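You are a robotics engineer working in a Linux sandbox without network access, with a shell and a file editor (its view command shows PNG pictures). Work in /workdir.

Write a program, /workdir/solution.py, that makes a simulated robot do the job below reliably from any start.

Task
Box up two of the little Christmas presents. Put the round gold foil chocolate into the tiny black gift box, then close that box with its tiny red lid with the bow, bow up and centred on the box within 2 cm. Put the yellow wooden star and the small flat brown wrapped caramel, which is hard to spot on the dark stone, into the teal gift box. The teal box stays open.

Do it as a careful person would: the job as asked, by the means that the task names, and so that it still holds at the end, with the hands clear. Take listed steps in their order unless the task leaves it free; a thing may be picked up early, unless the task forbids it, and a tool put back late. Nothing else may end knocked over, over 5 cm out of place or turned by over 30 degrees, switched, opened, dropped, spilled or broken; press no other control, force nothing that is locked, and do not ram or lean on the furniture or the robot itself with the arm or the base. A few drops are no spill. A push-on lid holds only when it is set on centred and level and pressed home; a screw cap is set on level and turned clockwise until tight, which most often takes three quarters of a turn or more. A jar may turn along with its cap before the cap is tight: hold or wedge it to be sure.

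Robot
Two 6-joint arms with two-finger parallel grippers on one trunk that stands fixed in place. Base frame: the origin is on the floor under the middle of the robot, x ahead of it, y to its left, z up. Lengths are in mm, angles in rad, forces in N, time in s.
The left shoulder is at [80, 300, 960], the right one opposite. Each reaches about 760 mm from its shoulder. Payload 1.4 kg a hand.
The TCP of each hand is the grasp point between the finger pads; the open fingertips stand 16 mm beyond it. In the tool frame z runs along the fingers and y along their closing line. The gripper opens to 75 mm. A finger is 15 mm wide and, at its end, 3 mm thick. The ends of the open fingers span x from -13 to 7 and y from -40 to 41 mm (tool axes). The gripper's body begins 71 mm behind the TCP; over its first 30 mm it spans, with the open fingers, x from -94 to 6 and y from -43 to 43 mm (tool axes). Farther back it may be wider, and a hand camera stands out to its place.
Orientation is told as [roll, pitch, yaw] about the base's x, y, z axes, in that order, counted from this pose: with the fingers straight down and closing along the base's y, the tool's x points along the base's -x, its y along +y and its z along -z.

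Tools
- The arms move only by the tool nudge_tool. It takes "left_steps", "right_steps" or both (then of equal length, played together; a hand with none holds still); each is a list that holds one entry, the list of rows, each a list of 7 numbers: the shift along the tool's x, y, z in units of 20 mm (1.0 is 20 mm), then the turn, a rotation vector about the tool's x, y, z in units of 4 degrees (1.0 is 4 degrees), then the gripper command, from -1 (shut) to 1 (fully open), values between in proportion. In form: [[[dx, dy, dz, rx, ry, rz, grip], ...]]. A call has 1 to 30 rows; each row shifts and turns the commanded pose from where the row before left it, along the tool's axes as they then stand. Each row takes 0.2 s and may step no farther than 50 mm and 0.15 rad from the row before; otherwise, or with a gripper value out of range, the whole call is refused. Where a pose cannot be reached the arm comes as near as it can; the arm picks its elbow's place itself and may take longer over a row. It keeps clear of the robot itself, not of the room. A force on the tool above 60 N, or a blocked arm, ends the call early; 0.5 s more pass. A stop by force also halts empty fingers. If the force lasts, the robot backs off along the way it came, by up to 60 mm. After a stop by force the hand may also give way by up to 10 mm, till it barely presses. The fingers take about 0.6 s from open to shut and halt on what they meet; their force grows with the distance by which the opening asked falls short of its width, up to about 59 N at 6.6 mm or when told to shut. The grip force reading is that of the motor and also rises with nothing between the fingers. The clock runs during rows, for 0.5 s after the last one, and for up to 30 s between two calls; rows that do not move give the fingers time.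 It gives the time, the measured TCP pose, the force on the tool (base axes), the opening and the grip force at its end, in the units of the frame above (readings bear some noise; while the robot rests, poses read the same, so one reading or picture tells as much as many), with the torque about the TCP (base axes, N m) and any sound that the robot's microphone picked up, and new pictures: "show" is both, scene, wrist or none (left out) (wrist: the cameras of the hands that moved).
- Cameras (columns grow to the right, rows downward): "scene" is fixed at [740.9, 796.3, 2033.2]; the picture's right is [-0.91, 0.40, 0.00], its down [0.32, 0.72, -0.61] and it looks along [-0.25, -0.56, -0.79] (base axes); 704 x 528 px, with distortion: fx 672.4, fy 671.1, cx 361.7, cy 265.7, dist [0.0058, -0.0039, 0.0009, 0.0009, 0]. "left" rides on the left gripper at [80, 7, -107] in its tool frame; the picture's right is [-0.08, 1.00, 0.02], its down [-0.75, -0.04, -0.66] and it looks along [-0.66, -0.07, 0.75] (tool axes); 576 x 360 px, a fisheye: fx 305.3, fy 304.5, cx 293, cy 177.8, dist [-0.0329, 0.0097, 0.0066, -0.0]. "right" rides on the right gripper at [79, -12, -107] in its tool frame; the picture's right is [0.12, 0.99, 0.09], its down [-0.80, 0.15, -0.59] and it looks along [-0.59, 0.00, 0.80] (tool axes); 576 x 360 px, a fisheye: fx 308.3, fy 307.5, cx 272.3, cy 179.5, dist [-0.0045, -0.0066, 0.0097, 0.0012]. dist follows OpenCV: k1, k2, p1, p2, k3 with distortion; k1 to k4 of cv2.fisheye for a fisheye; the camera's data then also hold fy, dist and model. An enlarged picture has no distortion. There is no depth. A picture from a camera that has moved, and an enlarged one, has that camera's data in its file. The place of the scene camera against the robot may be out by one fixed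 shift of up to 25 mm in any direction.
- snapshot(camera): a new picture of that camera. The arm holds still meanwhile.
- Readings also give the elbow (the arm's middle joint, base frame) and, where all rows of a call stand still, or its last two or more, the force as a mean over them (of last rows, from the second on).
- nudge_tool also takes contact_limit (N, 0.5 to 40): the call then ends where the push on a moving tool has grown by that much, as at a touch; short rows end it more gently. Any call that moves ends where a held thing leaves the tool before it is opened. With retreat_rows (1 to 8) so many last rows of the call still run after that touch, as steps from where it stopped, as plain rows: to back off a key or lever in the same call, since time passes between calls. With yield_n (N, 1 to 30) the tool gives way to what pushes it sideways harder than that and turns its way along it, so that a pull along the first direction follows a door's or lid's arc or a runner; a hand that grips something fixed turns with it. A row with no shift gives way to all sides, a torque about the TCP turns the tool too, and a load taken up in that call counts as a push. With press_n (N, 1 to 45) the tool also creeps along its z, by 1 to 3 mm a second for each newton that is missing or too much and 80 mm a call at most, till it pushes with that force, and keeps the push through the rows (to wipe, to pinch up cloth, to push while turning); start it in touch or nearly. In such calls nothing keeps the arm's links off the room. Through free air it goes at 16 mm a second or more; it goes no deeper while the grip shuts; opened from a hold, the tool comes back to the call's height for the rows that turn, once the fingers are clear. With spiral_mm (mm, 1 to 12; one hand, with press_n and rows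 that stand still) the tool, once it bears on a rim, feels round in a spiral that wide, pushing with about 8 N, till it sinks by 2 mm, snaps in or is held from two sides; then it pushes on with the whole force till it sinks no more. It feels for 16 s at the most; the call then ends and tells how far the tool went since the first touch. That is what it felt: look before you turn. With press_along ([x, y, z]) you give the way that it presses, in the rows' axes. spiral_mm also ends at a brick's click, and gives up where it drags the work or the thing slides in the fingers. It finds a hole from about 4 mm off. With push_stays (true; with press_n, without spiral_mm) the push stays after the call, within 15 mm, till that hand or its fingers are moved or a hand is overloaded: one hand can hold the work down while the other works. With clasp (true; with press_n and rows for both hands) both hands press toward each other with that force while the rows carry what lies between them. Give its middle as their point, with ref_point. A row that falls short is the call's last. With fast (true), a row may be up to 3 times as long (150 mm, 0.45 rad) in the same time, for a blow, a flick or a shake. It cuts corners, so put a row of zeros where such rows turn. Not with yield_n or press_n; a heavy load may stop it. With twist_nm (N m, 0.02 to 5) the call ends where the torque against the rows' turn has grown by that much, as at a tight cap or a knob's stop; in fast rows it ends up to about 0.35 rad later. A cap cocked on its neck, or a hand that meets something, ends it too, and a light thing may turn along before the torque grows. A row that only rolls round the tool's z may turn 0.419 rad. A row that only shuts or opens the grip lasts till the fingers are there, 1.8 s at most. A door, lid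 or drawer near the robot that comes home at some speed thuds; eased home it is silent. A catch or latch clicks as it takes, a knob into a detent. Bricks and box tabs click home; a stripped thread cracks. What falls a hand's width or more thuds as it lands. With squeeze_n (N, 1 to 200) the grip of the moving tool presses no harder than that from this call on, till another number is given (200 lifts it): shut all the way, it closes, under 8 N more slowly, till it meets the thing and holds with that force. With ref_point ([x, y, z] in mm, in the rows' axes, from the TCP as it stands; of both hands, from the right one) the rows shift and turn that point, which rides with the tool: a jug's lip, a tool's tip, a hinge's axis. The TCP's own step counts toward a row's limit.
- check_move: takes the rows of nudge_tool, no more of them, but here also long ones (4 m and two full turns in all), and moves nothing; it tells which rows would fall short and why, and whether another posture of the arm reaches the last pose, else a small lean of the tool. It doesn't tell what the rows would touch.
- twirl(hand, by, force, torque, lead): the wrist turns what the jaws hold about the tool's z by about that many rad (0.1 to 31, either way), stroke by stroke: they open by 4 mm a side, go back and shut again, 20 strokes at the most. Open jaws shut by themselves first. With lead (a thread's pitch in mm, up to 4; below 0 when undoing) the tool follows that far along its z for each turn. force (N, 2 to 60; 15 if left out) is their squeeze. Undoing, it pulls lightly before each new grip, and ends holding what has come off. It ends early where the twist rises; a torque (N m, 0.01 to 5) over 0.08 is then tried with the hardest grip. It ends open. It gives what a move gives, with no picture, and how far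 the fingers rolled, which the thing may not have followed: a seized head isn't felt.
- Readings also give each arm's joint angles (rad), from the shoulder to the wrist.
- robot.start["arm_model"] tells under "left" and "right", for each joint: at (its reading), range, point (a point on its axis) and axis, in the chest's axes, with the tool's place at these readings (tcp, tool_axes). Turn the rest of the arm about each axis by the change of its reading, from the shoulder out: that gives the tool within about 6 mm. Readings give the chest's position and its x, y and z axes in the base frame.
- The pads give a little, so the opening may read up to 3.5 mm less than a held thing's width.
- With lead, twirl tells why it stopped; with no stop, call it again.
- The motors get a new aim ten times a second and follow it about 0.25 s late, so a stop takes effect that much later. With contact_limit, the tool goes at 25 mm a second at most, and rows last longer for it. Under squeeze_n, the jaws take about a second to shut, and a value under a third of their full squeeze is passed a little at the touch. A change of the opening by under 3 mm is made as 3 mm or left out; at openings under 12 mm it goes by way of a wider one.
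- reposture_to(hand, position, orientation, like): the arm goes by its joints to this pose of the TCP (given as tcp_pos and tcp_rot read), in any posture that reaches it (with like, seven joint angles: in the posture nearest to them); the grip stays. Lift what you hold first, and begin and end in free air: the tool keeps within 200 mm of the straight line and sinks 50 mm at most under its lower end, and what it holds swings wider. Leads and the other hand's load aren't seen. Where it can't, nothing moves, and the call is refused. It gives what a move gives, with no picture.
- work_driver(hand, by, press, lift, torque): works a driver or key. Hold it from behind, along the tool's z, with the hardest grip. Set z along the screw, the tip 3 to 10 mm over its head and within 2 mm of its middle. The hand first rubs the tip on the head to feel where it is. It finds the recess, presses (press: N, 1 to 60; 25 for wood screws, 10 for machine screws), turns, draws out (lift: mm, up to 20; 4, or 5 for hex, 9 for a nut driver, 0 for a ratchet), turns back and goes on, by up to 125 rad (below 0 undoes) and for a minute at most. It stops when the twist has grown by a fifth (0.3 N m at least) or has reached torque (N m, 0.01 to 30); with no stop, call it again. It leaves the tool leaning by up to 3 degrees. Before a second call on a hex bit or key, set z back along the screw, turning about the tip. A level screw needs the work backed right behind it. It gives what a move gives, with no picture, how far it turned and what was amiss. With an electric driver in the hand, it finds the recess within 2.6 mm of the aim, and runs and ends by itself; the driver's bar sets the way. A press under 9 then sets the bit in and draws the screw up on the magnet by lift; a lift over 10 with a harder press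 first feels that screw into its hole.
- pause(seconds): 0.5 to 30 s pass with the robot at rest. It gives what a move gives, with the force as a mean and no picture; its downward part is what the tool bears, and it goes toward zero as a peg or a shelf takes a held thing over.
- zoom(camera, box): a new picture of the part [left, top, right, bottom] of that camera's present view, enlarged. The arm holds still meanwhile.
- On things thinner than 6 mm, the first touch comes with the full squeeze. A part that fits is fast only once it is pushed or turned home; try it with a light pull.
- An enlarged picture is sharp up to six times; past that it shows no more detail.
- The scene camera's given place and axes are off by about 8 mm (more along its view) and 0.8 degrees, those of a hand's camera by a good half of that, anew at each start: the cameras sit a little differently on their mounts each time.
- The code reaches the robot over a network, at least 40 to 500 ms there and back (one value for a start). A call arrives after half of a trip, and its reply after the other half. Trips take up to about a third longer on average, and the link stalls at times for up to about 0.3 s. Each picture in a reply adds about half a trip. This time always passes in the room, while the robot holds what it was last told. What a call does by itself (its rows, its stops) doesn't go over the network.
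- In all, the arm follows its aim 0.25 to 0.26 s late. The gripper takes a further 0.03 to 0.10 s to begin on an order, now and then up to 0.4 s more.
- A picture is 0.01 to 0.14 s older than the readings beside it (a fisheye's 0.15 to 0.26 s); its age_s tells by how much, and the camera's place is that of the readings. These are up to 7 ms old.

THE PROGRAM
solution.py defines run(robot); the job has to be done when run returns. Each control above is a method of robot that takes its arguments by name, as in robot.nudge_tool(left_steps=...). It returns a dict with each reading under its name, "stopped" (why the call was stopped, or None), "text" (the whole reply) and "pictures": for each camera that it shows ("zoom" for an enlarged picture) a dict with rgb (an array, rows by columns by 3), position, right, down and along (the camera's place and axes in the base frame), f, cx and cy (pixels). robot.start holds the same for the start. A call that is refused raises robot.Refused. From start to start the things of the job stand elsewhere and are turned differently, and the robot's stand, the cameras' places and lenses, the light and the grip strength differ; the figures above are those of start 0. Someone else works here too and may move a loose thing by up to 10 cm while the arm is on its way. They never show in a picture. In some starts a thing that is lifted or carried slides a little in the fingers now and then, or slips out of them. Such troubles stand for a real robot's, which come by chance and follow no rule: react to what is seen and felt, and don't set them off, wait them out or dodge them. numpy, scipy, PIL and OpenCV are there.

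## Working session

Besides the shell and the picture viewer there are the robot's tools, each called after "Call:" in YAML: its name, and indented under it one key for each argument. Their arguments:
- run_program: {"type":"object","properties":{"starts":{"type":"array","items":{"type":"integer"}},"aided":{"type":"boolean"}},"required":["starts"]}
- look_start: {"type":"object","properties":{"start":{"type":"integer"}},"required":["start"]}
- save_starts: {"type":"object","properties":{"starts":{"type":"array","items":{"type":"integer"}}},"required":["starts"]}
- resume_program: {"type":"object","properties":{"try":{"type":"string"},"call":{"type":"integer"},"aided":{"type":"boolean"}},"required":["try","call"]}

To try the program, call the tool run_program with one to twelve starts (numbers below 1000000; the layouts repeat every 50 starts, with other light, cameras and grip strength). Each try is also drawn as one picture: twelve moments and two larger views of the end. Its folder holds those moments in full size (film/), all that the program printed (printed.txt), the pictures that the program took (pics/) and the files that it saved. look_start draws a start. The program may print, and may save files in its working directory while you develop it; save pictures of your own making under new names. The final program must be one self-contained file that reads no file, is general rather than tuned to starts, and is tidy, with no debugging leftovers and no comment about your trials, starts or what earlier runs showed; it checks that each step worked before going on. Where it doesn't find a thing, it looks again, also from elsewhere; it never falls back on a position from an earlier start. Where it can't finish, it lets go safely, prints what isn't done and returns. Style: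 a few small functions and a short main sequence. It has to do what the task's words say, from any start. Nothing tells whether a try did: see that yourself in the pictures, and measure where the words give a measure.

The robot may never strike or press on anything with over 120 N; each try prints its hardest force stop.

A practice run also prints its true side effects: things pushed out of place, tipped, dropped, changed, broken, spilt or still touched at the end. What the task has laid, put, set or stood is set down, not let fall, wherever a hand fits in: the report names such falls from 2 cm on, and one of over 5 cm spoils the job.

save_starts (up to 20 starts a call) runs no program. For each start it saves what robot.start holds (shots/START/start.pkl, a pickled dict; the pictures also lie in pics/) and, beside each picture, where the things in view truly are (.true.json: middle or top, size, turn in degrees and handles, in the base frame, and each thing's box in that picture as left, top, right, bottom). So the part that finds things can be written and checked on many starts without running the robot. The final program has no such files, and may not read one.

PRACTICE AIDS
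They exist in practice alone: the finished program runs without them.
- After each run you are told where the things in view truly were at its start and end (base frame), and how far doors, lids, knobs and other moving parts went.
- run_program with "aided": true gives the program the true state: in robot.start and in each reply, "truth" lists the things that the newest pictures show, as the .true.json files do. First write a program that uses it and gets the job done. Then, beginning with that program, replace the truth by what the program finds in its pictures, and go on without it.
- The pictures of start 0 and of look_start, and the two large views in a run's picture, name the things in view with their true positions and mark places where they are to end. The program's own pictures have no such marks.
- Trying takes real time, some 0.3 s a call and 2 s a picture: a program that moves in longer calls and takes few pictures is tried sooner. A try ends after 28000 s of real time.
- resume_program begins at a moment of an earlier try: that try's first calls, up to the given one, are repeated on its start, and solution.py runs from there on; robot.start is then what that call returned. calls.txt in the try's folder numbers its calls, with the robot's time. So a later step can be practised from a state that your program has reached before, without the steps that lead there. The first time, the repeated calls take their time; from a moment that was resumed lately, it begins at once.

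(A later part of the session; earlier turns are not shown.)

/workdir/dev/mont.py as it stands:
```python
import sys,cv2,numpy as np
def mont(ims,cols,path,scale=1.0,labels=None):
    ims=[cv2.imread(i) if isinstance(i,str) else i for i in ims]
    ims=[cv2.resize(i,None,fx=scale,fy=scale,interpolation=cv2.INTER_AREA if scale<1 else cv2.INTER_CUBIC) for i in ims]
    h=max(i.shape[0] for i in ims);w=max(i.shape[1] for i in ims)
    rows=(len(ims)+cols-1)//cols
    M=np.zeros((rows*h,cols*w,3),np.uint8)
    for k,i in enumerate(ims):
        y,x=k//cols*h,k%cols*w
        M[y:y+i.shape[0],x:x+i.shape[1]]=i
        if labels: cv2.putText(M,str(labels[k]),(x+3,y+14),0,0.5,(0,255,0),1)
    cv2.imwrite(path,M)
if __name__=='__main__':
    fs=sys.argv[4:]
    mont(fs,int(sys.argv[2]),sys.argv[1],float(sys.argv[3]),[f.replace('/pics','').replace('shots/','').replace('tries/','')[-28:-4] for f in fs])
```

View /workdir/view/a.png

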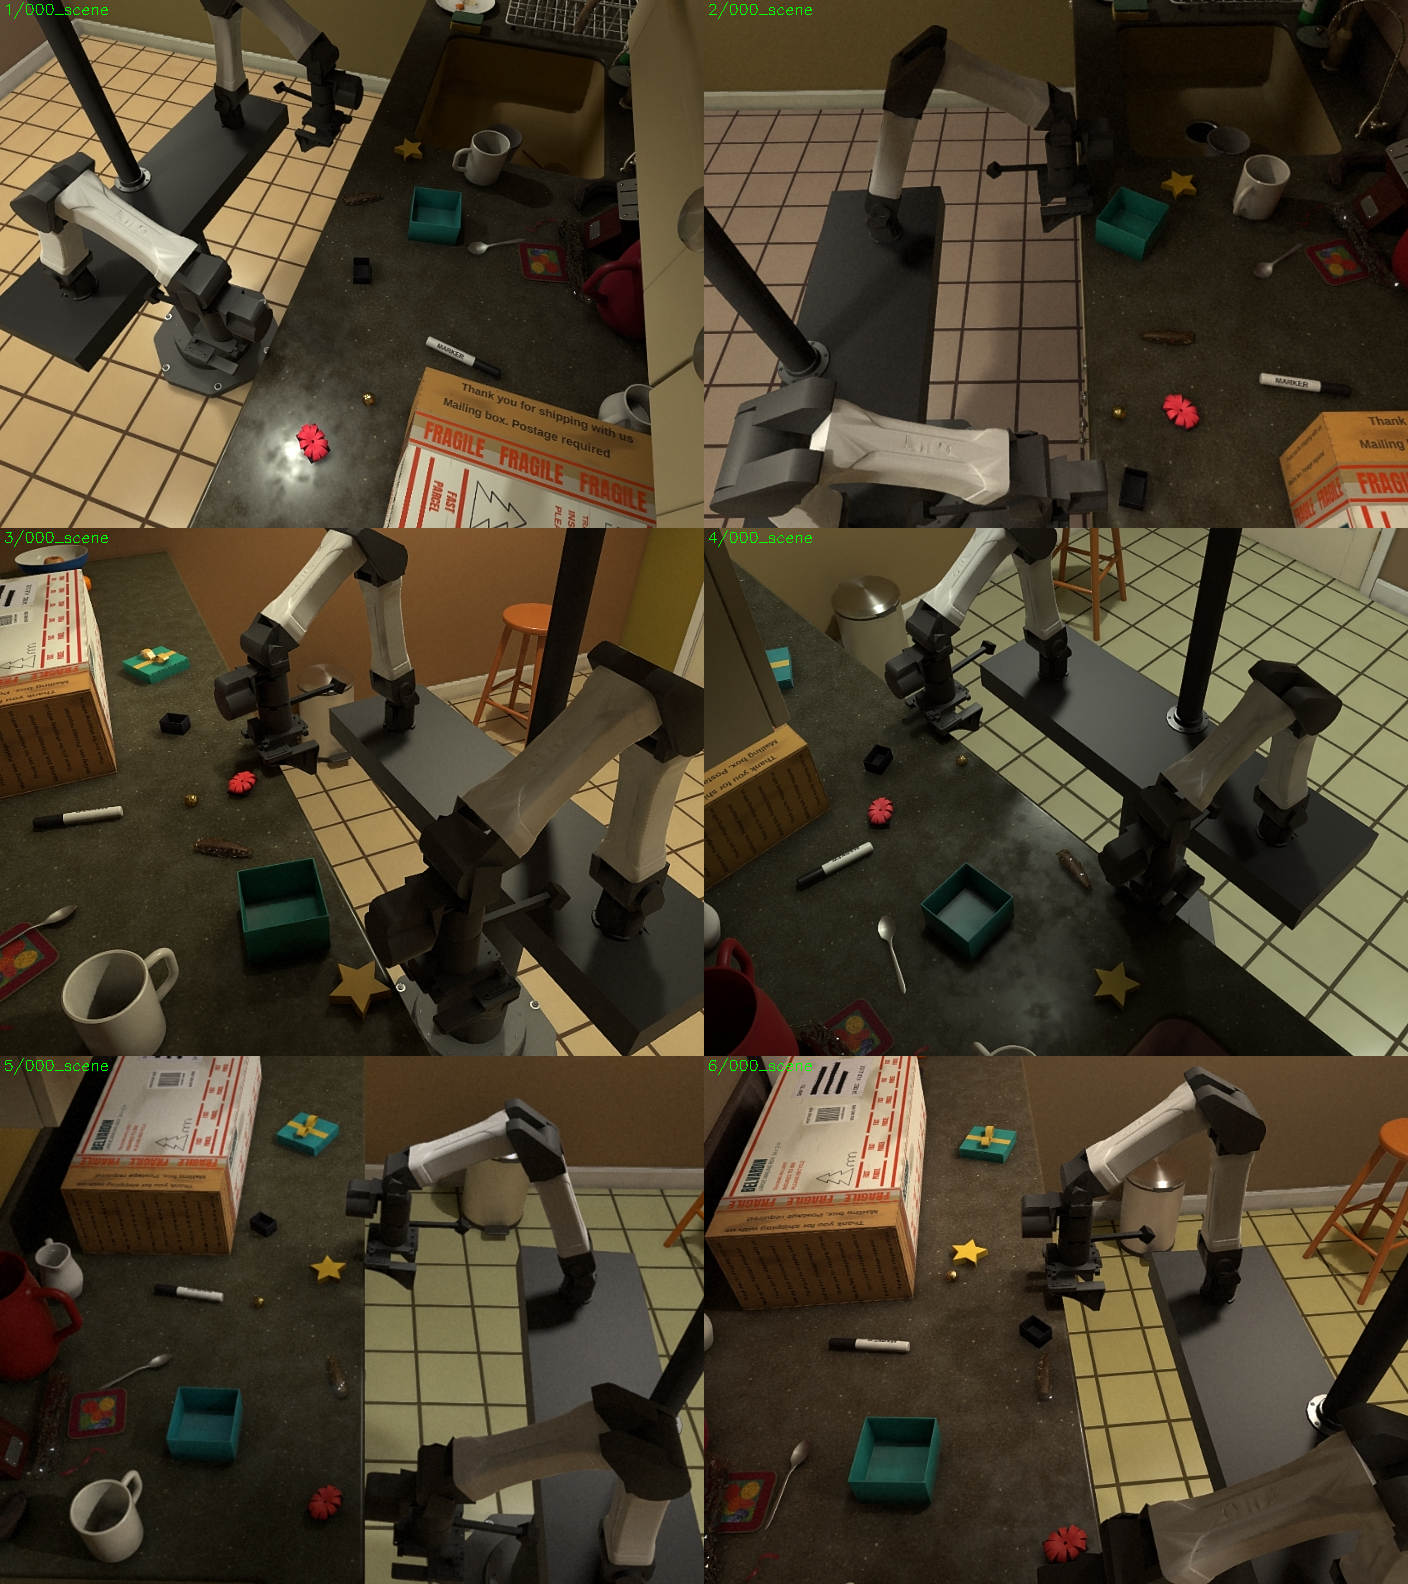

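View /workdir/view/b.png

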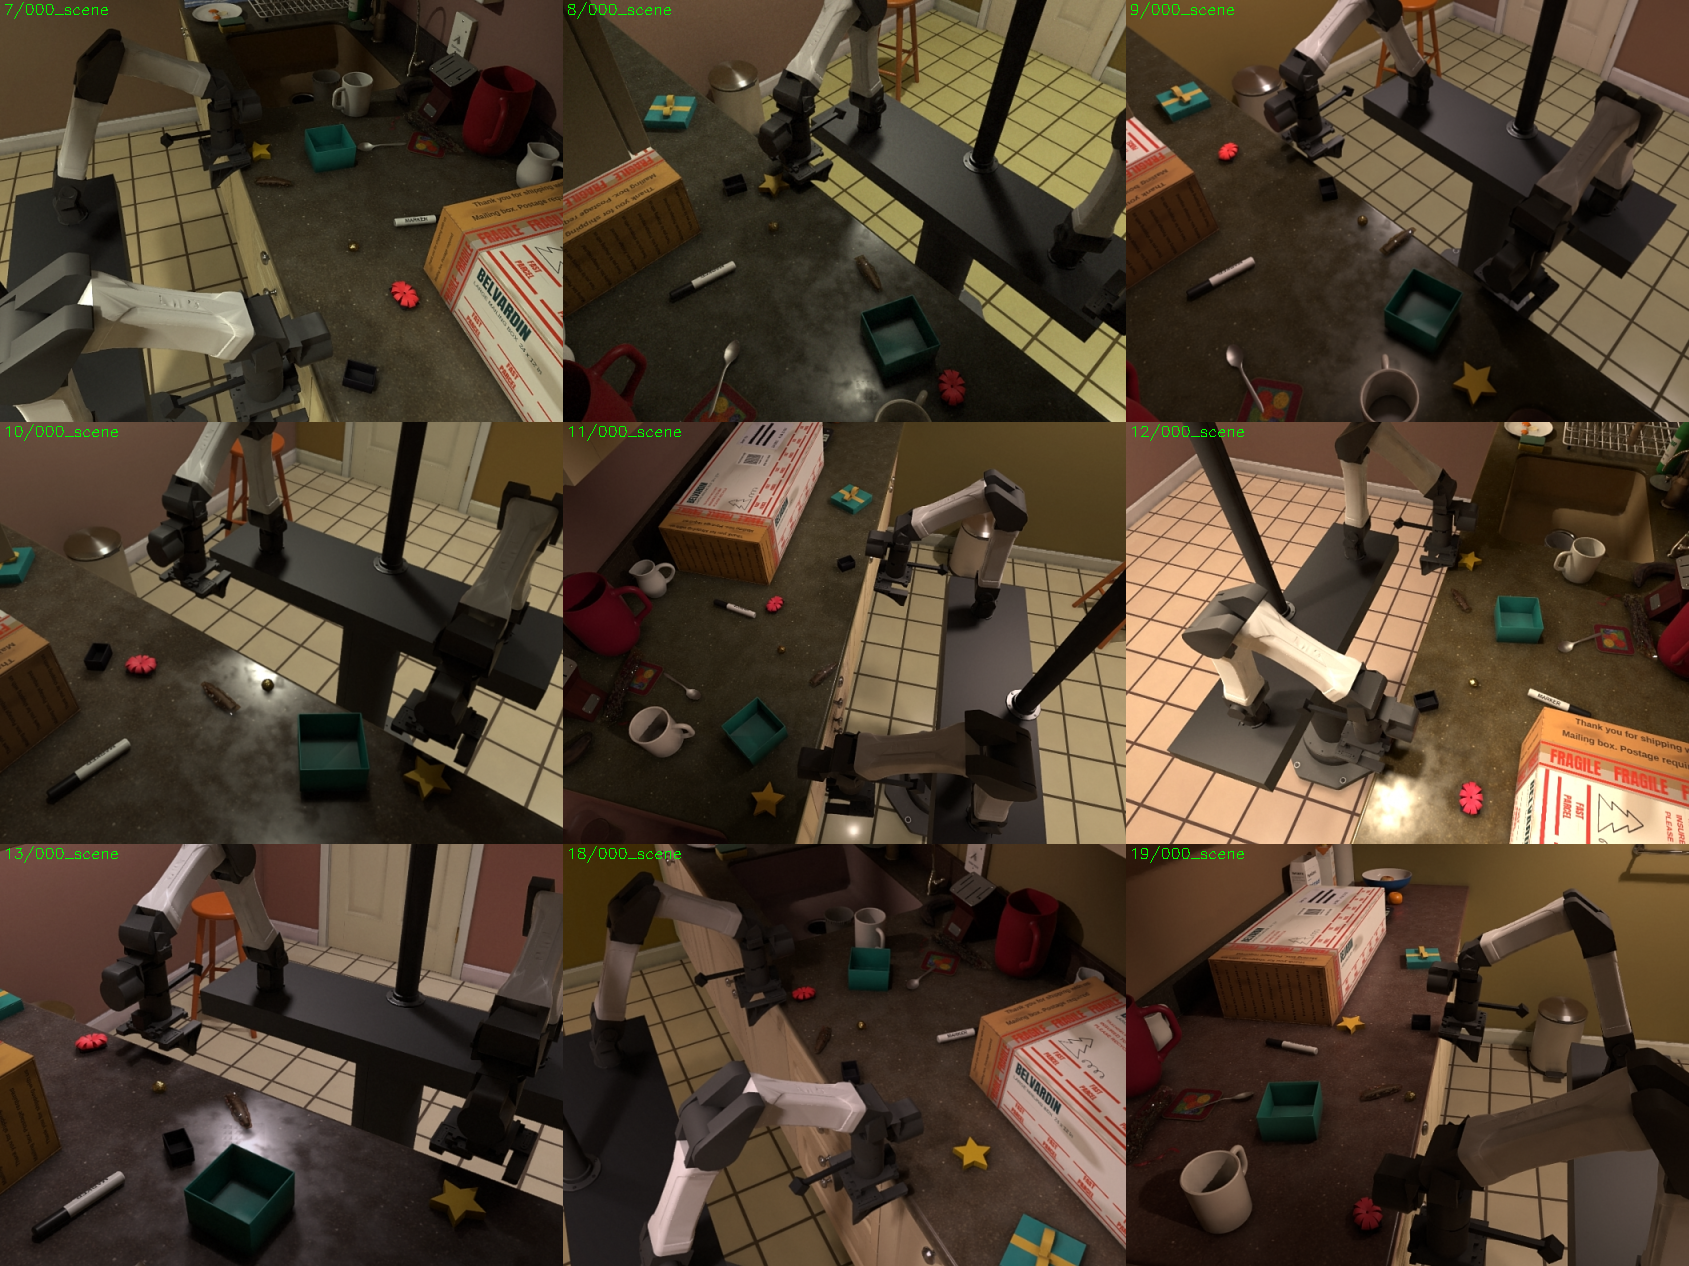

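```bash
cd /workdir; cat > dev/truth.py <<'E'
import json,pickle,numpy as np,sys,glob
def truth(s):
    t={}
    for c in ['scene','left','right']:
        for x in json.load(open(f'/workdir/shots/{s}/pics/000_{c}.true.json'))['things']:
            if x['name'] not in t: t[x['name']]=x; x['cam']=c
    return t
if __name__=='__main__':
  for s in range(40):
    t=truth(s)
    o=[]
    for n in ['foil chocolate','small gift box','lid with a bow','wooden star','wrapped caramel','gift box']:
        if n not in t: o.append('none'); continue
        c=t[n]['centre']
        o.append('%3d/%3d'%(np.hypot(c[0]-60,c[1]-300),np.hypot(c[0]-60,c[1]+300))+('' if t[n]['tilt']==0 else 'T')+('' if t[n]['cam']=='scene' else 'W'))
    print(s,' '.join(o),[(n[:7],[int(v) for v in t[n]['centre']]) for n in ['front packing tape','mug'] if n in t])
  print({n:{tuple(truth(s)[n]['size']) for s in range(40) if n in truth(s)} for n in ['foil chocolate','small gift box','lid with a bow','wooden star','wrapped caramel','gift box','mug','plastic cup','marker pen','teaspoon']})
E
python3 dev/truth.py
cat > solution.py <<'E'
import numpy as np, pickle
def run(robot):
    print(robot.start.keys())
    print(robot.start['truth'])
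    print([m for m in dir(robot) if not m.startswith('_')])
    P=robot.start['pictures']['scene']
    for t in robot.start['truth']:
        if t['name'] in ('foil chocolate','small gift box','lid with a bow','wooden star','wrapped caramel','gift box'):
            d=np.array(t['centre'])-P['position']
            u=P['cx']+P['f']*d@P['right']/(d@P['along']); v=P['cy']+P['f']*d@P['down']/(d@P['along'])
            h=70 if t['name']=='gift box' else 40
            r=robot.zoom(camera='scene',box=[int(max(0,u-h)),int(max(0,v-h)),int(min(703,u+h)),int(min(527,v+h))])
            z=r['pictures']['zoom']
            print(t['name'],u,v,{k:(v.shape if k=='rgb' else v) for k,v in z.items()})
    print(r.keys(), r['text'])
E
```

```text
0 566/474 719/428 471/870 782/449 421/571 579/721 [('front p', [620, -271, 992])]
1 886/654 654/591 921/607 509/801 496/630 661/761 [('front p', [793, -362, 1001]), ('mug', [738, 307, 965])]
2 623/452 716/436 695/540 617/883 620/593 504/711 [('front p', [709, -320, 1001]), ('mug', [798, 255, 965])]
3 669/485 841/453 611/401 387/678 573/520 461/603 [('front p', [619, -409, 996]), ('mug', [681, 182, 960])]
4 590/364 743/461 711/540 451/772 388/565 580/671 [('front p', [648, -336, 997]), ('mug', [733, 335, 961])]
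5 771/642 932/656 449/710 739/501 543/551 671/789 [('front p', [773, -361, 998])]
6 820/512 603/384 370/606 847/489 528/416 623/678 [('front p', [643, -378, 986]), ('mug', [694, 288, 950])]
7 667/602 764/441 780/596 470/766 483/672 636/821 [('front p', [717, -249, 1000])]
8 626/467 742/436 425/759 652/367 429/526 442/672 [('front p', [624, -326, 992]), ('mug', [600, 328, 956])]
9 573/543 644/489 905/566 580/875 512/580 552/751 [('front p', [758, -312, 1001]), ('mug', [760, 285, 966])]
10 525/532 823/565 742/539 447/765 617/567 520/697 [('front p', [720, -318, 996]), ('mug', [756, 273, 960])]
11 618/624 779/441 749/629 466/815 486/545 530/758 [('front p', [711, -298, 1000])]
12 617/513 615/399 831/522 366/705 410/584 573/669 [('front p', [660, -292, 1003]), ('mug', [717, 344, 967])]
13 707/503 707/636 838/470 487/778 592/531 684/738 [('front p', [739, -322, 995])]
14 694/537 826/513 874/650 498/783 551/558 572/710 [('front p', [767, -348, 986]), ('mug', [792, 329, 950])]
15 455/490 820/558 650/569 474/855 464/575 558/714 [('front p', [690, -227, 1002])]
16 715/577 730/488 435/745 724/392 459/558 588/738 [('front p', [643, -311, 1004])]
17 689/549 806/428 354/720 490/421 348/638 534/743 [('front p', [630, -270, 995]), ('mug', [653, 403, 959])]
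18 592/682 576/530 477/734 861/588 501/600 659/864 [('front p', [763, -233, 1000]), ('mug', [784, 373, 964])]
19 554/509 788/486 428/698 873/662 608/565 670/744 [('front p', [775, -345, 996]), ('mug', [706, 284, 960])]
20 565/497 566/557 768/535 415/736 478/536 573/718 [('front p', [632, -336, 1001]), ('mug', [717, 262, 965])]
21 680/358 796/556 367/647 751/429 512/474 590/625 [('front p', [667, -405, 1002])]
22 634/544 611/481 763/532 637/843 594/650 722/814 [('front p', [748, -252, 987])]
23 752/372 721/611 496/789 794/453 642/618 636/733 [('front p', [638, -398, 1003]), ('mug', [707, 257, 967])]
24 632/522 509/439 836/404 474/756 618/634 420/612 [('front p', [600, -384, 996]), ('mug', [662, 263, 960])]
25 585/617 678/466 766/405 452/847 454/582 406/688 [('front p', [681, -255, 994]), ('mug', [608, 372, 958])]
26 732/615 697/638 495/844 950/690 513/691 640/771 [('mug', [786, 406, 953])]
27 626/576 890/545 833/574 475/798 523/658 619/726 [('front p', [763, -374, 988]), ('mug', [767, 275, 952])]
28 710/498 922/617 595/894 807/587 571/553 630/775 [('front p', [762, -297, 1000]), ('mug', [765, 363, 964])]
29 720/459 794/488 881/431 467/697 517/401 533/621 [('front p', [642, -396, 993]), ('mug', [737, 216, 957])]
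30 716/706 851/582 748/465 486/773 528/670 691/765 [('front p', [777, -356, 990]), ('mug', [807, 292, 954])]
31 686/539 489/723 888/604 824/488 534/599 679/757 [('front p', [724, -380, 997]), ('mug', [766, 280, 961])]
32 788/532 764/469 686/408 515/765 539/495 467/596 [('front p', [675, -393, 987]), ('mug', [773, 186, 952])]
33 480/449 446/781 712/541 838/381 593/534 534/696 [('front p', [628, -362, 996])]
34 738/536 599/630 773/467 509/869 482/575 503/732 [('front p', [739, -257, 988]), ('mug', [727, 406, 952])]
35 537/524 683/471 883/623 478/772 607/645 666/785 [('front p', [751, -309, 990]), ('mug', [804, 281, 954])]
36 645/581 517/529 409/790 733/430 559/661 458/718 [('front p', [635, -286, 989]), ('mug', [694, 391, 954])]
37 692/539 508/451 791/386 371/743 447/491 585/736 [('front p', [643, -286, 1004]), ('mug', [723, 313, 969])]
38 588/429 635/338 862/474 347/713 562/535 389/568 [('front p', [597, -376, 989]), ('mug', [645, 212, 953])]
39 659/436 466/748 833/562 862/443 514/574 604/733 [('front p', [704, -362, 996]), ('mug', [767, 310, 960])]
{'foil chocolate': {(23.0, 24.0, 18.0)}, 'small gift box': {(48.0, 34.0, 27.0)}, 'lid with a bow': {(58.0, 44.0, 20.0)}, 'wooden star': {(72.0, 69.0, 16.0)}, 'wrapped caramel': {(42.0, 94.0, 19.0)}, 'gift box': {(101.0, 101.0, 62.0)}, 'mug': {(121.0, 82.0, 98.0)}, 'plastic cup': {(86.0, 84.0, 178.0)}, 'marker pen': {(18.0, 18.0, 119.0)}, 'teaspoon': {(135.0, 29.0, 12.0)}}
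```

Call:
run_program:
  starts: [3]
  aided: true

```text
start 3: the program ran to its end; ended at 1 s after 6 calls; force stops 0; side effects: none; picture: runs/003_start3/film.png
truly, at the start (base frame, mm): foil chocolate middle [530.0, -177.0, 919.0], turned -47.0 degrees; small gift box middle [498.0, -419.0, 924.0], turned 139.0 degrees; lid with a bow middle [442.0, -177.0, 920.0], turned 48.0 degrees; wooden star middle [445.0, 259.0, 919.0], turned 51.0 degrees; gift box middle [487.0, 126.0, 942.0], turned 76.0 degrees; wrapped caramel middle [516.0, -48.0, 920.0], turned 66.0 degrees; front packing tape middle [619.0, -409.0, 996.0], turned -95.0 degrees; marker pen middle [695.0, -217.0, 919.0], turned -105.0 degrees; top kitchen chest drawer middle [657.0, -114.0, 779.0], slid to 0.0 (shut 0.0, open 585.0); mug middle [681.0, 182.0, 960.0], turned -154.0 degrees; marker cap middle [744.0, -232.0, 919.0], turned -105.0 degrees
truly, at the end (base frame, mm): foil chocolate middle [530.0, -177.0, 919.0], turned -47.0 degrees; small gift box middle [498.0, -419.0, 924.0], turned 139.0 degrees; lid with a bow middle [442.0, -177.0, 920.0], turned 48.0 degrees; wooden star middle [445.0, 259.0, 919.0], turned 51.0 degrees; gift box middle [487.0, 126.0, 942.0], turned 76.0 degrees; wrapped caramel middle [516.0, -48.0, 920.0], turned 66.0 degrees; front packing tape middle [619.0, -409.0, 996.0], turned -95.0 degrees; marker pen middle [695.0, -217.0, 919.0], turned -105.0 degrees; top kitchen chest drawer middle [657.0, -114.0, 779.0], slid to 0.0 (shut 0.0, open 585.0); mug middle [681.0, 182.0, 960.0], turned -154.0 degrees; marker cap middle [744.0, -232.0, 919.0], turned -105.0 degrees
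truly, parts that move: top kitchen chest drawer slides from 0 (shut) to 585 (open) mm: 0 at the start, 0 to 0 on the way, 0 at the end
wer', 'centre': [657.0, -114.0, 779.0], 'handles': [[376.0, -88.0, 797.0]], 'moves': 'slides', 'axis': [-1.0, 0.09, 0.0], 'now': 0.0, 'shut_open': [0.0, 585.0]}, {'name': 'mug', 'centre': [681.0, 182.0, 960.0], 'size': [121.0, 82.0, 98.0], 'yaw': -154.0, 'tilt': 0, 'foot_top_z': [911.0, 1009.0], 'handles': [[632.0, 159.0, 967.0]]}, {'name': 'marker cap', 'centre': [744.0, -232.0, 919.0], 'size': [20.0, 18.0, 46.0], 'yaw': -105.0, 'tilt': 90, 'foot_top_z': [906.0, 932.0]}]
['Refused', 'start']
foil chocolate 182.2771828897405 278.26994292195536 {'position': array([ 623.4,  617. , 1536.6]), 'right': array([-0.8878,  0.4602,  0.    ]), 'down': array([ 0.2756,  0.5317, -0.8008]), 'along': array([-0.3686, -0.711 , -0.5989]), 'f': 3806.4, 'cx': 1467.6, 'cy': 79.4, 'age_s': 0.096, 'rgb': (525, 704, 3)}
small gift box 166.95525632506394 202.12876712033272 {'position': array([ 623.4,  617. , 1536.6]), 'right': array([-0.8878,  0.4602,  0.    ]), 'down': array([ 0.2756,  0.5317, -0.8008]), 'along': array([-0.3686, -0.711 , -0.5989]), 'f': 3806.4, 'cx': 1573.2, 'cy': 577.9, 'age_s': 0.062, 'rgb': (525, 704, 3)}
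lid with a bow 233.18462860516678 262.785542791721 {'position': array([ 623.4,  617. , 1536.6]), 'right': array([-0.8878,  0.4602,  0.    ]), 'down': array([ 0.2756,  0.5317, -0.8008]), 'along': array([-0.3686, -0.711 , -0.5989]), 'f': 3814.7, 'cx': 1133.7, 'cy': 184.6, 'age_s': 0.075, 'rgb': (525, 704, 3)}
wooden star 346.82265814525687 465.57675795804687 {'position': array([ 623.4,  617. , 1536.6]), 'right': array([-0.8878,  0.4602,  0.    ]), 'down': array([ 0.2756,  0.5317, -0.8008]), 'along': array([-0.3686, -0.711 , -0.5989]), 'f': 3757.2, 'cx': 392.0, 'cy': -1130.5, 'age_s': 0.088, 'rgb': (525, 704, 3)}
gift box 271.30650867275835 387.12745515530315 {'position': array([ 623.4,  617. , 1536.6]), 'right': array([-0.8878,  0.4602,  0.    ]), 'down': array([ 0.2756,  0.5317, -0.8008]), 'along': array([-0.3686, -0.711 , -0.5989]), 'f': 2161.3, 'cx': 655.1, 'cy': -247.7, 'age_s': 0.102, 'rgb': (525, 704, 3)}
wrapped caramel 212.93676888321417 323.3030287187349 {'position': array([ 623.4,  617. , 1536.6]), 'right': array([-0.8878,  0.4602,  0.    ]), 'down': array([ 0.2756,  0.5317, -0.8008]), 'along': array([-0.3686, -0.711 , -0.5989]), 'f': 3802.2, 'cx': 1270.0, 'cy': -214.5, 'age_s': 0.115, 'rgb': (525, 704, 3)}
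dict_keys(['stopped', 'text', '6.52 times; it has an f, cx and cy of its own', 'truth', 'pictures']) 6.52 times; it has an f, cx and cy of its own
```

```bash
cd /workdir; ls -R runs/003_start3 | head -50; cat runs/003_start3/calls.txt; python3 dev/mont.py view/a.png 2 1 runs/003_start3/pics/*zoom*.png
```

```text
runs/003_start3:
calls.txt
film
film.png
pics
printed.txt
solution.py

runs/003_start3/film:
00_0s.png
01_0s.png
02_0s.png
03_0s.png
04_0s.png
05_0s.png
06_1s.png
07_1s.png
08_1s.png
09_1s.png
10_1s.png
11_1s.png

runs/003_start3/pics:
000_left.json
000_left.png
000_right.json
000_right.png
000_scene.json
000_scene.png
001_zoom.json
001_zoom.png
002_zoom.json
002_zoom.png
003_zoom.json
003_zoom.png
004_zoom.json
004_zoom.png
005_zoom.json
005_zoom.png
006_zoom.json
006_zoom.png
1 0.1 s zoom
2 0.1 s zoom
3 0.2 s zoom
4 0.3 s zoom
5 0.4 s zoom
6 0.5 s zoom
```

View /workdir/view/a.png

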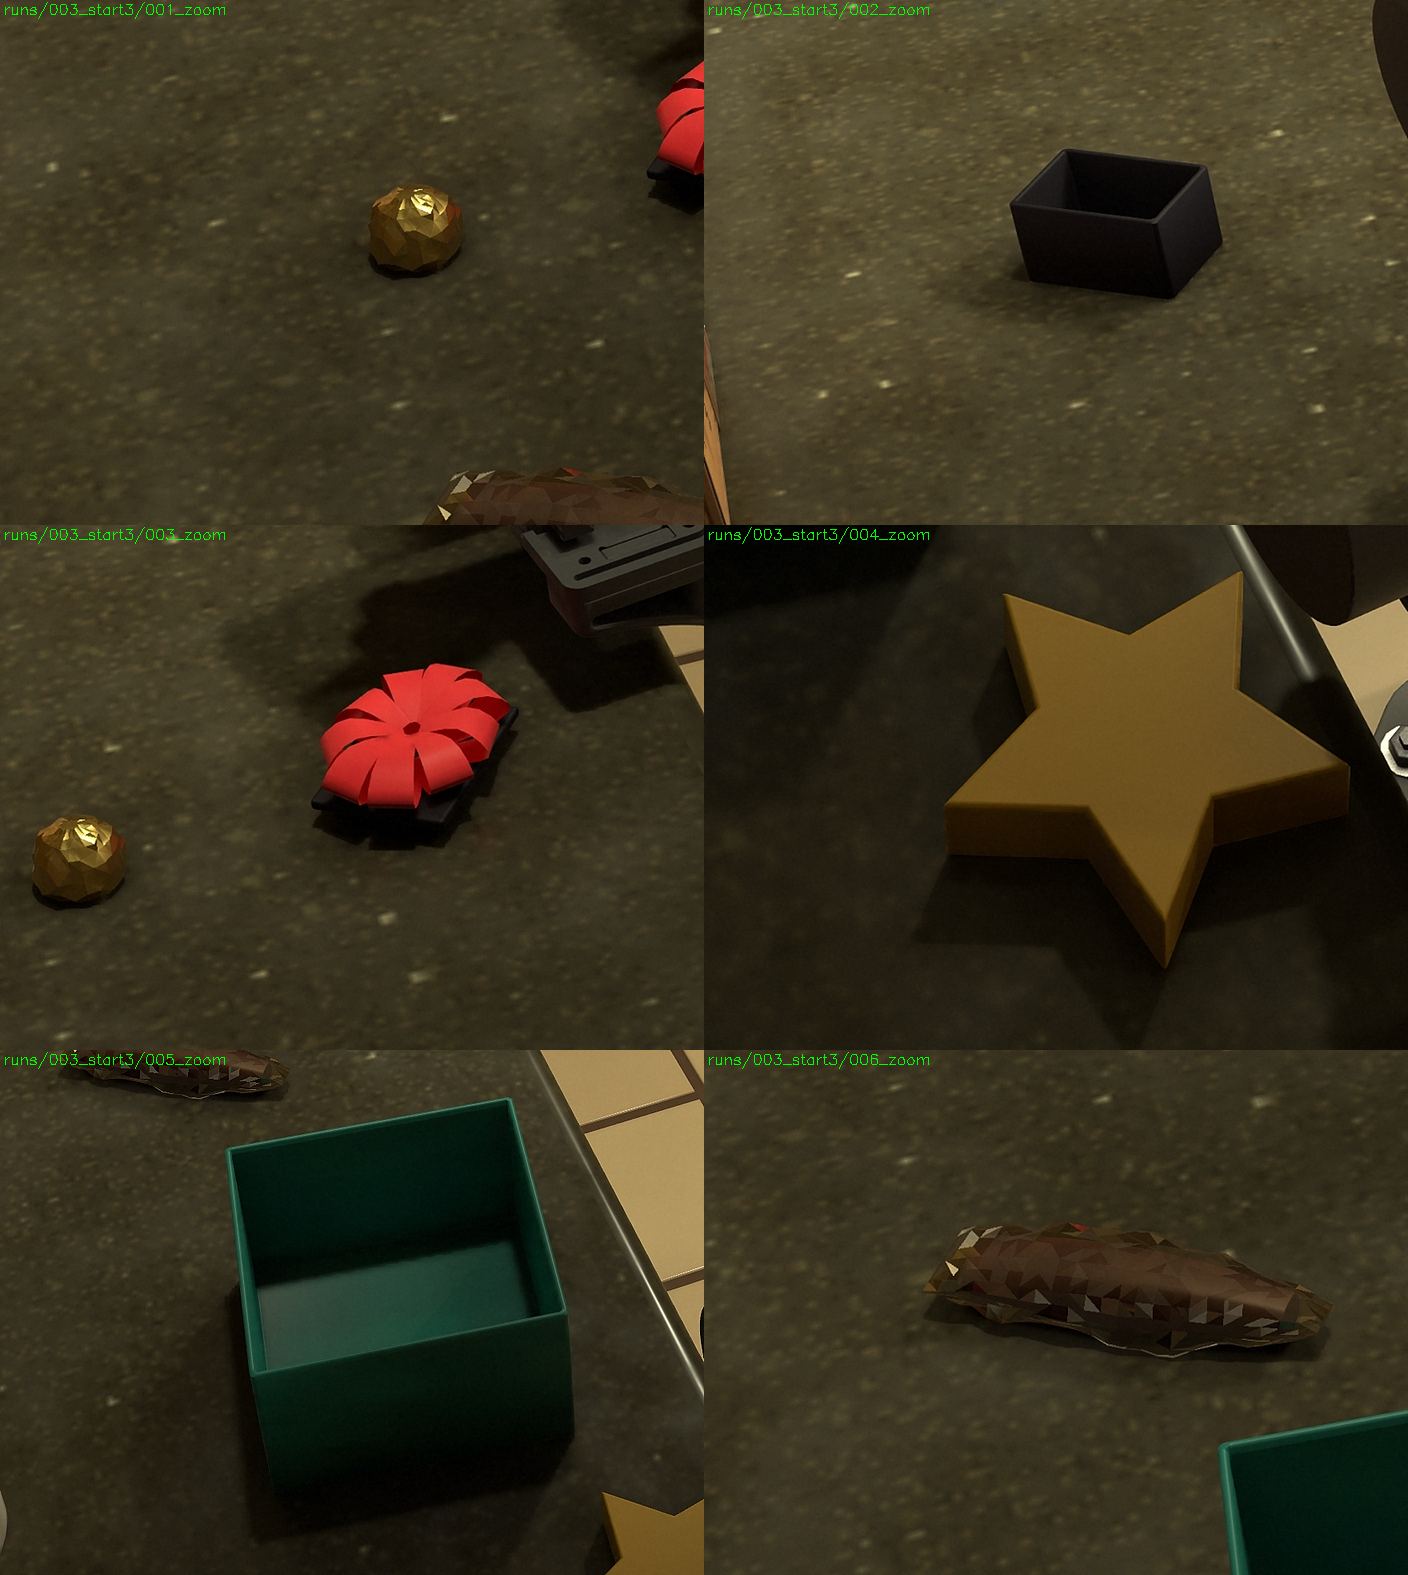

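```bash
cd /workdir; cat > dev/base.py <<'E'
import numpy as np, pickle, cv2
from scipy.spatial.transform import Rotation as Rot
R0=np.diag([-1.,1,-1])
def rd(r,h):
    return np.array(r[h+'_tcp_pos'],float), Rot.from_euler('xyz',r[h+'_tcp_rot']).as_matrix()@R0
def orient(h,p,tilt,roll,side=0):
    az=np.arctan2(p[1]-(300 if h=='left' else -300),p[0]-60)
    return Rot.from_euler('ZYXZ',[az,-np.radians(tilt),np.radians(side),np.radians(roll)]).as_matrix()@R0
def rows(p,R,p2,R2,grip,step=30,ang=0.12):
    rv=Rot.from_matrix(R.T@R2).as_rotvec()
    n=int(max(1,np.ceil(np.linalg.norm(p2-p)/step),np.ceil(np.linalg.norm(rv)/ang)))
    out=[]
    for i in range(n):
        Ri=R@Rot.from_rotvec(rv*i/n).as_matrix()
        out.append([float(v) for v in (*(Ri.T@(p2-p)/n/20),*(np.degrees(rv/n)/4),grip)])
    return out
class Arm:
    def __init__(s,robot,h):
        s.robot,s.h=robot,h; s.r=robot.start; s.p,s.R=rd(s.r,h); s.grip=1
    def send(s,rw,**kw):
        for i in range(0,len(rw),30):
            s.r=s.robot.nudge_tool(**{s.h+'_steps':[rw[i:i+30]]},**kw)
            if s.r['stopped']: print('STOP',s.r['stopped']); break
        p,R=rd(s.r,s.h)
        print(s.h,'t%.1f'%s.r['time_s'],'cmd',s.p.round(0),'err',(p-s.p).round(1),np.degrees(Rot.from_matrix(R@s.R.T).as_rotvec()).round(1),'F',s.r[s.h+'_ft_force'],'gap',s.r[s.h+'_finger_gap'],s.r[s.h+'_grip_force'])
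        return s.r
    def go(s,p,R=None,step=30,**kw):
        p=np.array(p,float); R=s.R if R is None else R
        rw=rows(s.p,s.R,p,R,s.grip,step); s.p,s.R=p,R
        return s.send(rw,**kw)
E
cp dev/base.py solution.py; cat >> solution.py <<'E'
def run(robot):
    a=Arm(robot,'right'); log=[]
    print(robot.start['arm_model']['right'])
    a.go(a.p+[0,0,120])
    print(a.r['text'])
    a.go(a.p); a.go(a.p)
    p=[450,-300,1000]
    a.go(p,orient('right',p,10,0))
    a.go(a.p); a.go(a.p)
    for ax in range(3):
        for d in [2]*5+[-2]*8+[3]*2:
            a.go(a.p+np.eye(3)[ax]*d)
    for p,t,r in [([450,-300,1000],10,0),([500,-400,1000],10,0),([480,-180,990],10,40),([520,-180,990],30,0),([520,-180,990],15,-90),([560,-100,1000],40,0)]:
        a.go(p,orient('right',p,t,r))
        s=robot.snapshot(camera='right'); log.append((a.r,s))
    z=robot.zoom(camera='right',box=[150,80,450,300]); log.append((a.r,z))
    print({k:(v.shape if k=='rgb' else v) for k,v in z['pictures']['zoom'].items()})
    print(s.keys())
    a.grip=-1; a.go(a.p)
    z=robot.zoom(camera='right',box=[150,80,450,300]); log.append((a.r,z))
    pickle.dump(log,open('log.pkl','wb'))
E
```

```text
(no output)
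```

Call:
run_program:
  starts: [3]
  aided: true

```text
start 3: the program crashed; ended at 3 s after 3 calls; force stops 0; side effects: none; picture: runs/004_start3/film.png
truly, at the start (base frame, mm): foil chocolate middle [530.0, -177.0, 919.0], turned -47.0 degrees; small gift box middle [498.0, -419.0, 924.0], turned 139.0 degrees; lid with a bow middle [442.0, -177.0, 920.0], turned 48.0 degrees; wooden star middle [445.0, 259.0, 919.0], turned 51.0 degrees; gift box middle [487.0, 126.0, 942.0], turned 76.0 degrees; wrapped caramel middle [516.0, -48.0, 920.0], turned 66.0 degrees; front packing tape middle [619.0, -409.0, 996.0], turned -95.0 degrees; marker pen middle [695.0, -217.0, 919.0], turned -105.0 degrees; top kitchen chest drawer middle [657.0, -114.0, 779.0], slid to 0.0 (shut 0.0, open 585.0); mug middle [681.0, 182.0, 960.0], turned -154.0 degrees; marker cap middle [744.0, -232.0, 919.0], turned -105.0 degrees
truly, at the end (base frame, mm): foil chocolate middle [530.0, -177.0, 919.0], turned -47.0 degrees; small gift box middle [498.0, -419.0, 924.0], turned 139.0 degrees; lid with a bow middle [442.0, -177.0, 920.0], turned 48.0 degrees; wooden star middle [445.0, 259.0, 919.0], turned 51.0 degrees; gift box middle [487.0, 126.0, 942.0], turned 76.0 degrees; wrapped caramel middle [516.0, -48.0, 920.0], turned 66.0 degrees; front packing tape middle [619.0, -409.0, 996.0], turned -95.0 degrees; marker pen middle [695.0, -217.0, 919.0], turned -105.0 degrees; mug middle [681.0, 182.0, 960.0], turned -154.0 degrees; top kitchen chest drawer middle [657.0, -114.0, 779.0], slid to 0.0 (shut 0.0, open 585.0)
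truly, parts that move: top kitchen chest drawer slides from 0 (shut) to 585 (open) mm: 0 at the start, 0 to 0 on the way, 0 at the end
[0.03491, 3.05433], [-1.53589, 1.53589], [0.03491, 3.10669], [-2.05949, 2.05949]], 'point': [[60.0, -300.0, -40.9], [79.6, -296.2, 0.0], [79.6, -296.2, 0.0], [113.8, -289.6, 261.7], [342.6, -245.4, 165.1], [382.2, -237.8, 91.5], [343.8, -245.4, 55.8]], 'axis': [[0.0, 0.0, 1.0], [-0.1895, 0.9819, 0.0], [0.0, 0.0, 0.0], [-0.1895, 0.9819, 0.0], [-0.1895, 0.9819, 0.0], [-0.9818, -0.1895, -0.0104], [0.0114, -0.0041, -0.9999]], 'slides': [False, False, False, False, False, False, False], 'tcp': [301.3, -245.8, -75.7], 'tool_axes': [[-0.9999, 0.0033, -0.0114], [0.0034, 1.0, -0.0041], [0.0114, -0.0041, -0.9999]]}
right t1.4 cmd [ 301. -246. 1004.] err [ 1.8 -1.2 -0.8] [-0.1  0.6 -0. ] F [-2.4, -0.2, -2.6] gap 74.9 0.0
time_s: 1.4
left_tcp_pos: [306.1, 300.8, 884.8]
left_tcp_rot: [0.007, -0.003, -0.005]
left_ft_force: [0.6, -0.4, -0.3]
left_moment: [-0.02, -0.02, -0.01]
left_finger_gap: 74.9
left_grip_force: 0.0
left_joint angles: [0.002, 0.138, 0.0, 2.066, 0.935, 1.578, -0.003]
left_elbow: [115.8, 300.0, 1221.8]
right_tcp_pos: [302.9, -247.1, 1003.5]
right_tcp_rot: [-0.005, -0.003, -0.003]
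right_ft_force: [-2.4, -0.2, -2.6]
right_moment: [0.0, -0.04, -0.01]
right_finger_gap: 74.9
right_grip_force: 0.0
right_joint angles: [0.185, 0.075, 0.0, 1.655, 1.41, 1.578, 0.19]
right_elbow: [99.0, -293.0, 1223.1]
right joints allow a turn about the tool's z of: [1.92, -2.443]
chest position: [-0.1, -0.1, 959.9]
chest axes: [[1.0, 0.0, 0.0], [0.0, 1.0, 0.0], [0.0, 0.0, 1.0]]
right t2.1 cmd [ 301. -246. 1004.] err [ 1.9 -1.2 -0.8] [-0.1  0.5 -0. ] F [-0.7, 0.1, -1.3] gap 74.9 0.1
right t2.9 cmd [ 301. -246. 1004.] err [ 1.9 -1.2 -0.8] [-0.1  0.5 -0. ] F [-1.0, -0.5, -1.9] gap 74.9 0.0
Traceback (most recent call last):
  File "solution.py", line 38, in run
    a.go(p,orient('right',p,10,0))
           ~~~~~~^^^^^^^^^^^^^^^^
  File "solution.py", line 8, in orient
    return Rot.from_euler('ZYXZ',[az,-np.radians(tilt),np.radians(side),np.radians(roll)]).as_matrix()@R0
           ~~~~~~~~~~~~~~^^^^^^^^^^^^^^^^^^^^^^^^^^^^^^^^^^^^^^^^^^^^^^^^^^^^^^^^^^^^^^^^^
  File "scipy/spatial/transform/_rotation.pyx", line 1413, in scipy.spatial.transform._rotation.Rotation.from_euler
ValueError: Expected axis specification to be a non-empty string of upto 3 characters, got ZYXZ
```

```bash
cd /workdir; for f in dev/base.py solution.py; do sed -i "s/return Rot.from_euler('ZYXZ'.*/return (Rot.from_euler('ZYX',[az,-np.radians(tilt),np.radians(side)])*Rot.from_euler('z',np.radians(roll))).as_matrix()@R0/" $f; done
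```

```text
(no output)
```

Call:
run_program:
  starts: [3]
  aided: true

```text
start 3: the program ran to its end; ended at 56 s after 66 calls; force stops 0; side effects: none; picture: runs/005_start3/film.png
truly, at the start (base frame, mm): foil chocolate middle [530.0, -177.0, 919.0], turned -47.0 degrees; small gift box middle [498.0, -419.0, 924.0], turned 139.0 degrees; lid with a bow middle [442.0, -177.0, 920.0], turned 48.0 degrees; wooden star middle [445.0, 259.0, 919.0], turned 51.0 degrees; gift box middle [487.0, 126.0, 942.0], turned 76.0 degrees; wrapped caramel middle [516.0, -48.0, 920.0], turned 66.0 degrees; front packing tape middle [619.0, -409.0, 996.0], turned -95.0 degrees; marker pen middle [695.0, -217.0, 919.0], turned -105.0 degrees; top kitchen chest drawer middle [657.0, -114.0, 779.0], slid to 0.0 (shut 0.0, open 585.0); mug middle [681.0, 182.0, 960.0], turned -154.0 degrees; marker cap middle [744.0, -232.0, 919.0], turned -105.0 degrees
truly, at the end (base frame, mm): foil chocolate middle [530.0, -177.0, 919.0], turned -47.0 degrees; small gift box middle [449.0, -496.0, 924.0], turned 138.0 degrees; lid with a bow middle [442.0, -177.0, 920.0], turned 48.0 degrees; wooden star middle [445.0, 259.0, 919.0], turned 51.0 degrees; gift box middle [487.0, 126.0, 942.0], turned 76.0 degrees; wrapped caramel middle [516.0, -48.0, 920.0], turned 66.0 degrees; marker pen middle [695.0, -217.0, 919.0], turned -105.0 degrees; top kitchen chest drawer middle [657.0, -114.0, 779.0], slid to 0.0 (shut 0.0, open 585.0); teaspoon middle [792.0, -11.0, 916.0], turned -166.0 degrees; marker cap middle [744.0, -232.0, 919.0], turned -105.0 degrees; fruit coaster middle [815.0, 23.0, 913.0], turned -156.0 degrees; mug middle [681.0,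 182.0, 960.0], turned -154.0 degrees; front packing tape middle [619.0, -409.0, 996.0], turned -95.0 degrees; brown parcel end middle [771.0, -395.0, 996.0], turned -95.0 degrees; second kitchen chest drawer middle [657.0, -114.0, 635.0], slid to 0.0 (shut 0.0, open 585.0); ribbon middle [845.0, 135.0, 912.0]
truly, parts that move: top kitchen chest drawer slides from 0 (shut) to 585 (open) mm: 0 at the start, 0 to 0 on the way, 0 at the end; second kitchen chest drawer slides from 0 (shut) to 585 (open) mm: 0 at the start, 0 to 0 on the way, 0 at the end
 -0.  -0.2] F [-4.8, -0.1, -2.6] gap 74.9 0.1
right t31.4 cmd [ 450. -300. 1006.] err [-0.1 -2.3  2. ] [-0.2 -0.3 -0.2] F [-3.2, -0.9, -1.9] gap 74.9 0.1
right t32.1 cmd [ 450. -300. 1008.] err [-0.7 -1.9  1.8] [-0.2 -0.2 -0.1] F [-4.5, -0.3, -2.7] gap 74.9 0.0
right t32.9 cmd [ 450. -300. 1010.] err [-0.4 -2.   1.9] [-0.2 -0.3 -0.2] F [-5.3, -1.4, -2.9] gap 74.9 0.2
right t33.6 cmd [ 450. -300. 1008.] err [-0.2 -2.2  3.5] [-0.2 -0.3 -0.2] F [3.0, 0.0, 2.7] gap 74.9 0.0
right t34.4 cmd [ 450. -300. 1006.] err [-0.3 -1.9  2.4] [-0.2 -0.1 -0.2] F [0.7, 0.0, 1.1] gap 74.9 0.0
right t35.2 cmd [ 450. -300. 1004.] err [-0.5 -1.7  2.1] [-0.2  0.1 -0.1] F [3.0, -0.1, 1.3] gap 74.9 0.0
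right t36.0 cmd [ 450. -300. 1002.] err [ 0.2 -2.   1.5] [-0.2 -0.  -0.1] F [3.2, -1.2, 2.0] gap 74.9 0.0
right t36.7 cmd [ 450. -300. 1000.] err [ 0.2 -1.9  0.6] [-0.2  0.2 -0.1] F [3.2, -0.7, 2.9] gap 74.9 0.1
right t37.5 cmd [ 450. -300.  998.] err [ 0.1 -1.7 -0.5] [-0.2  0.4 -0.1] F [3.6, -0.5, 2.0] gap 74.9 0.0
right t38.2 cmd [ 450. -300.  996.] err [-0.4 -2.1 -2.6] [-0.2  0.7 -0.2] F [4.2, -0.3, 2.0] gap 74.9 0.1
right t39.0 cmd [ 450. -300.  994.] err [-0.3 -1.8 -2.1] [-0.2  0.7 -0.2] F [4.0, -0.4, 2.3] gap 74.9 0.0
right t39.8 cmd [ 450. -300.  997.] err [-1.3 -1.9 -4.8] [-0.2  0.9 -0.2] F [-2.1, 0.2, -2.6] gap 74.9 0.0
right t40.5 cmd [ 450. -300. 1000.] err [-0.5 -1.5 -2.1] [-0.2  0.5 -0.2] F [-1.8, -0.7, -2.5] gap 74.9 0.0
right t41.3 cmd [ 450. -300. 1000.] err [-0.5 -1.5 -2.1] [-0.2  0.5 -0.2] F [-1.1, -0.6, -1.8] gap 74.9 0.0
right t42.7 cmd [ 500. -400. 1000.] err [ 1.5 13.9  0.5] [-1.  -3.4  2.4] F [-7.4, 1.1, -4.7] gap 74.9 0.1
right t45.4 cmd [ 480. -180.  990.] err [-19.1  16.1  -1.9] [ 0.3 -0.2  1.6] F [2.8, 1.2, 2.3] gap 74.9 0.0
right t47.4 cmd [ 520. -180.  990.] err [-17.4  17.4  -6. ] [-0.2  0.7  2.7] F [8.4, 3.0, 3.0] gap 74.9 0.0
right t50.9 cmd [ 520. -180.  990.] err [-16.9  16.3  -1.6] [-0.5 -0.9  2.4] F [6.3, 1.1, 2.3] gap 74.9 0.0
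right t54.5 cmd [ 560. -100. 1000.] err [-20.2  15.3  -5.1] [-0.6  0.2  1.4] F [1.4, 0.0, 0.1] gap 74.9 0.2
{'position': array([ 424.1, -142.8, 1025.9]), 'right': array([-0.4352,  0.8953, -0.0955]), 'down': array([0.2007, 0.1998, 0.959 ]), 'along': array([ 0.8777,  0.3983, -0.2666]), 'f': 533.0, 'cx': 259.6, 'cy': 286.0, 'age_s': 0.172, 'rgb': (576, 576, 3)}
dict_keys(['stopped', 'text', 'taken', 'truth', 'pictures'])
right t56.2 cmd [ 560. -100. 1000.] err [-20.5  16.7  -6.5] [-0.4  0.2  1.7] F [3.1, 0.6, 0.1] gap 0.0 44.3
```

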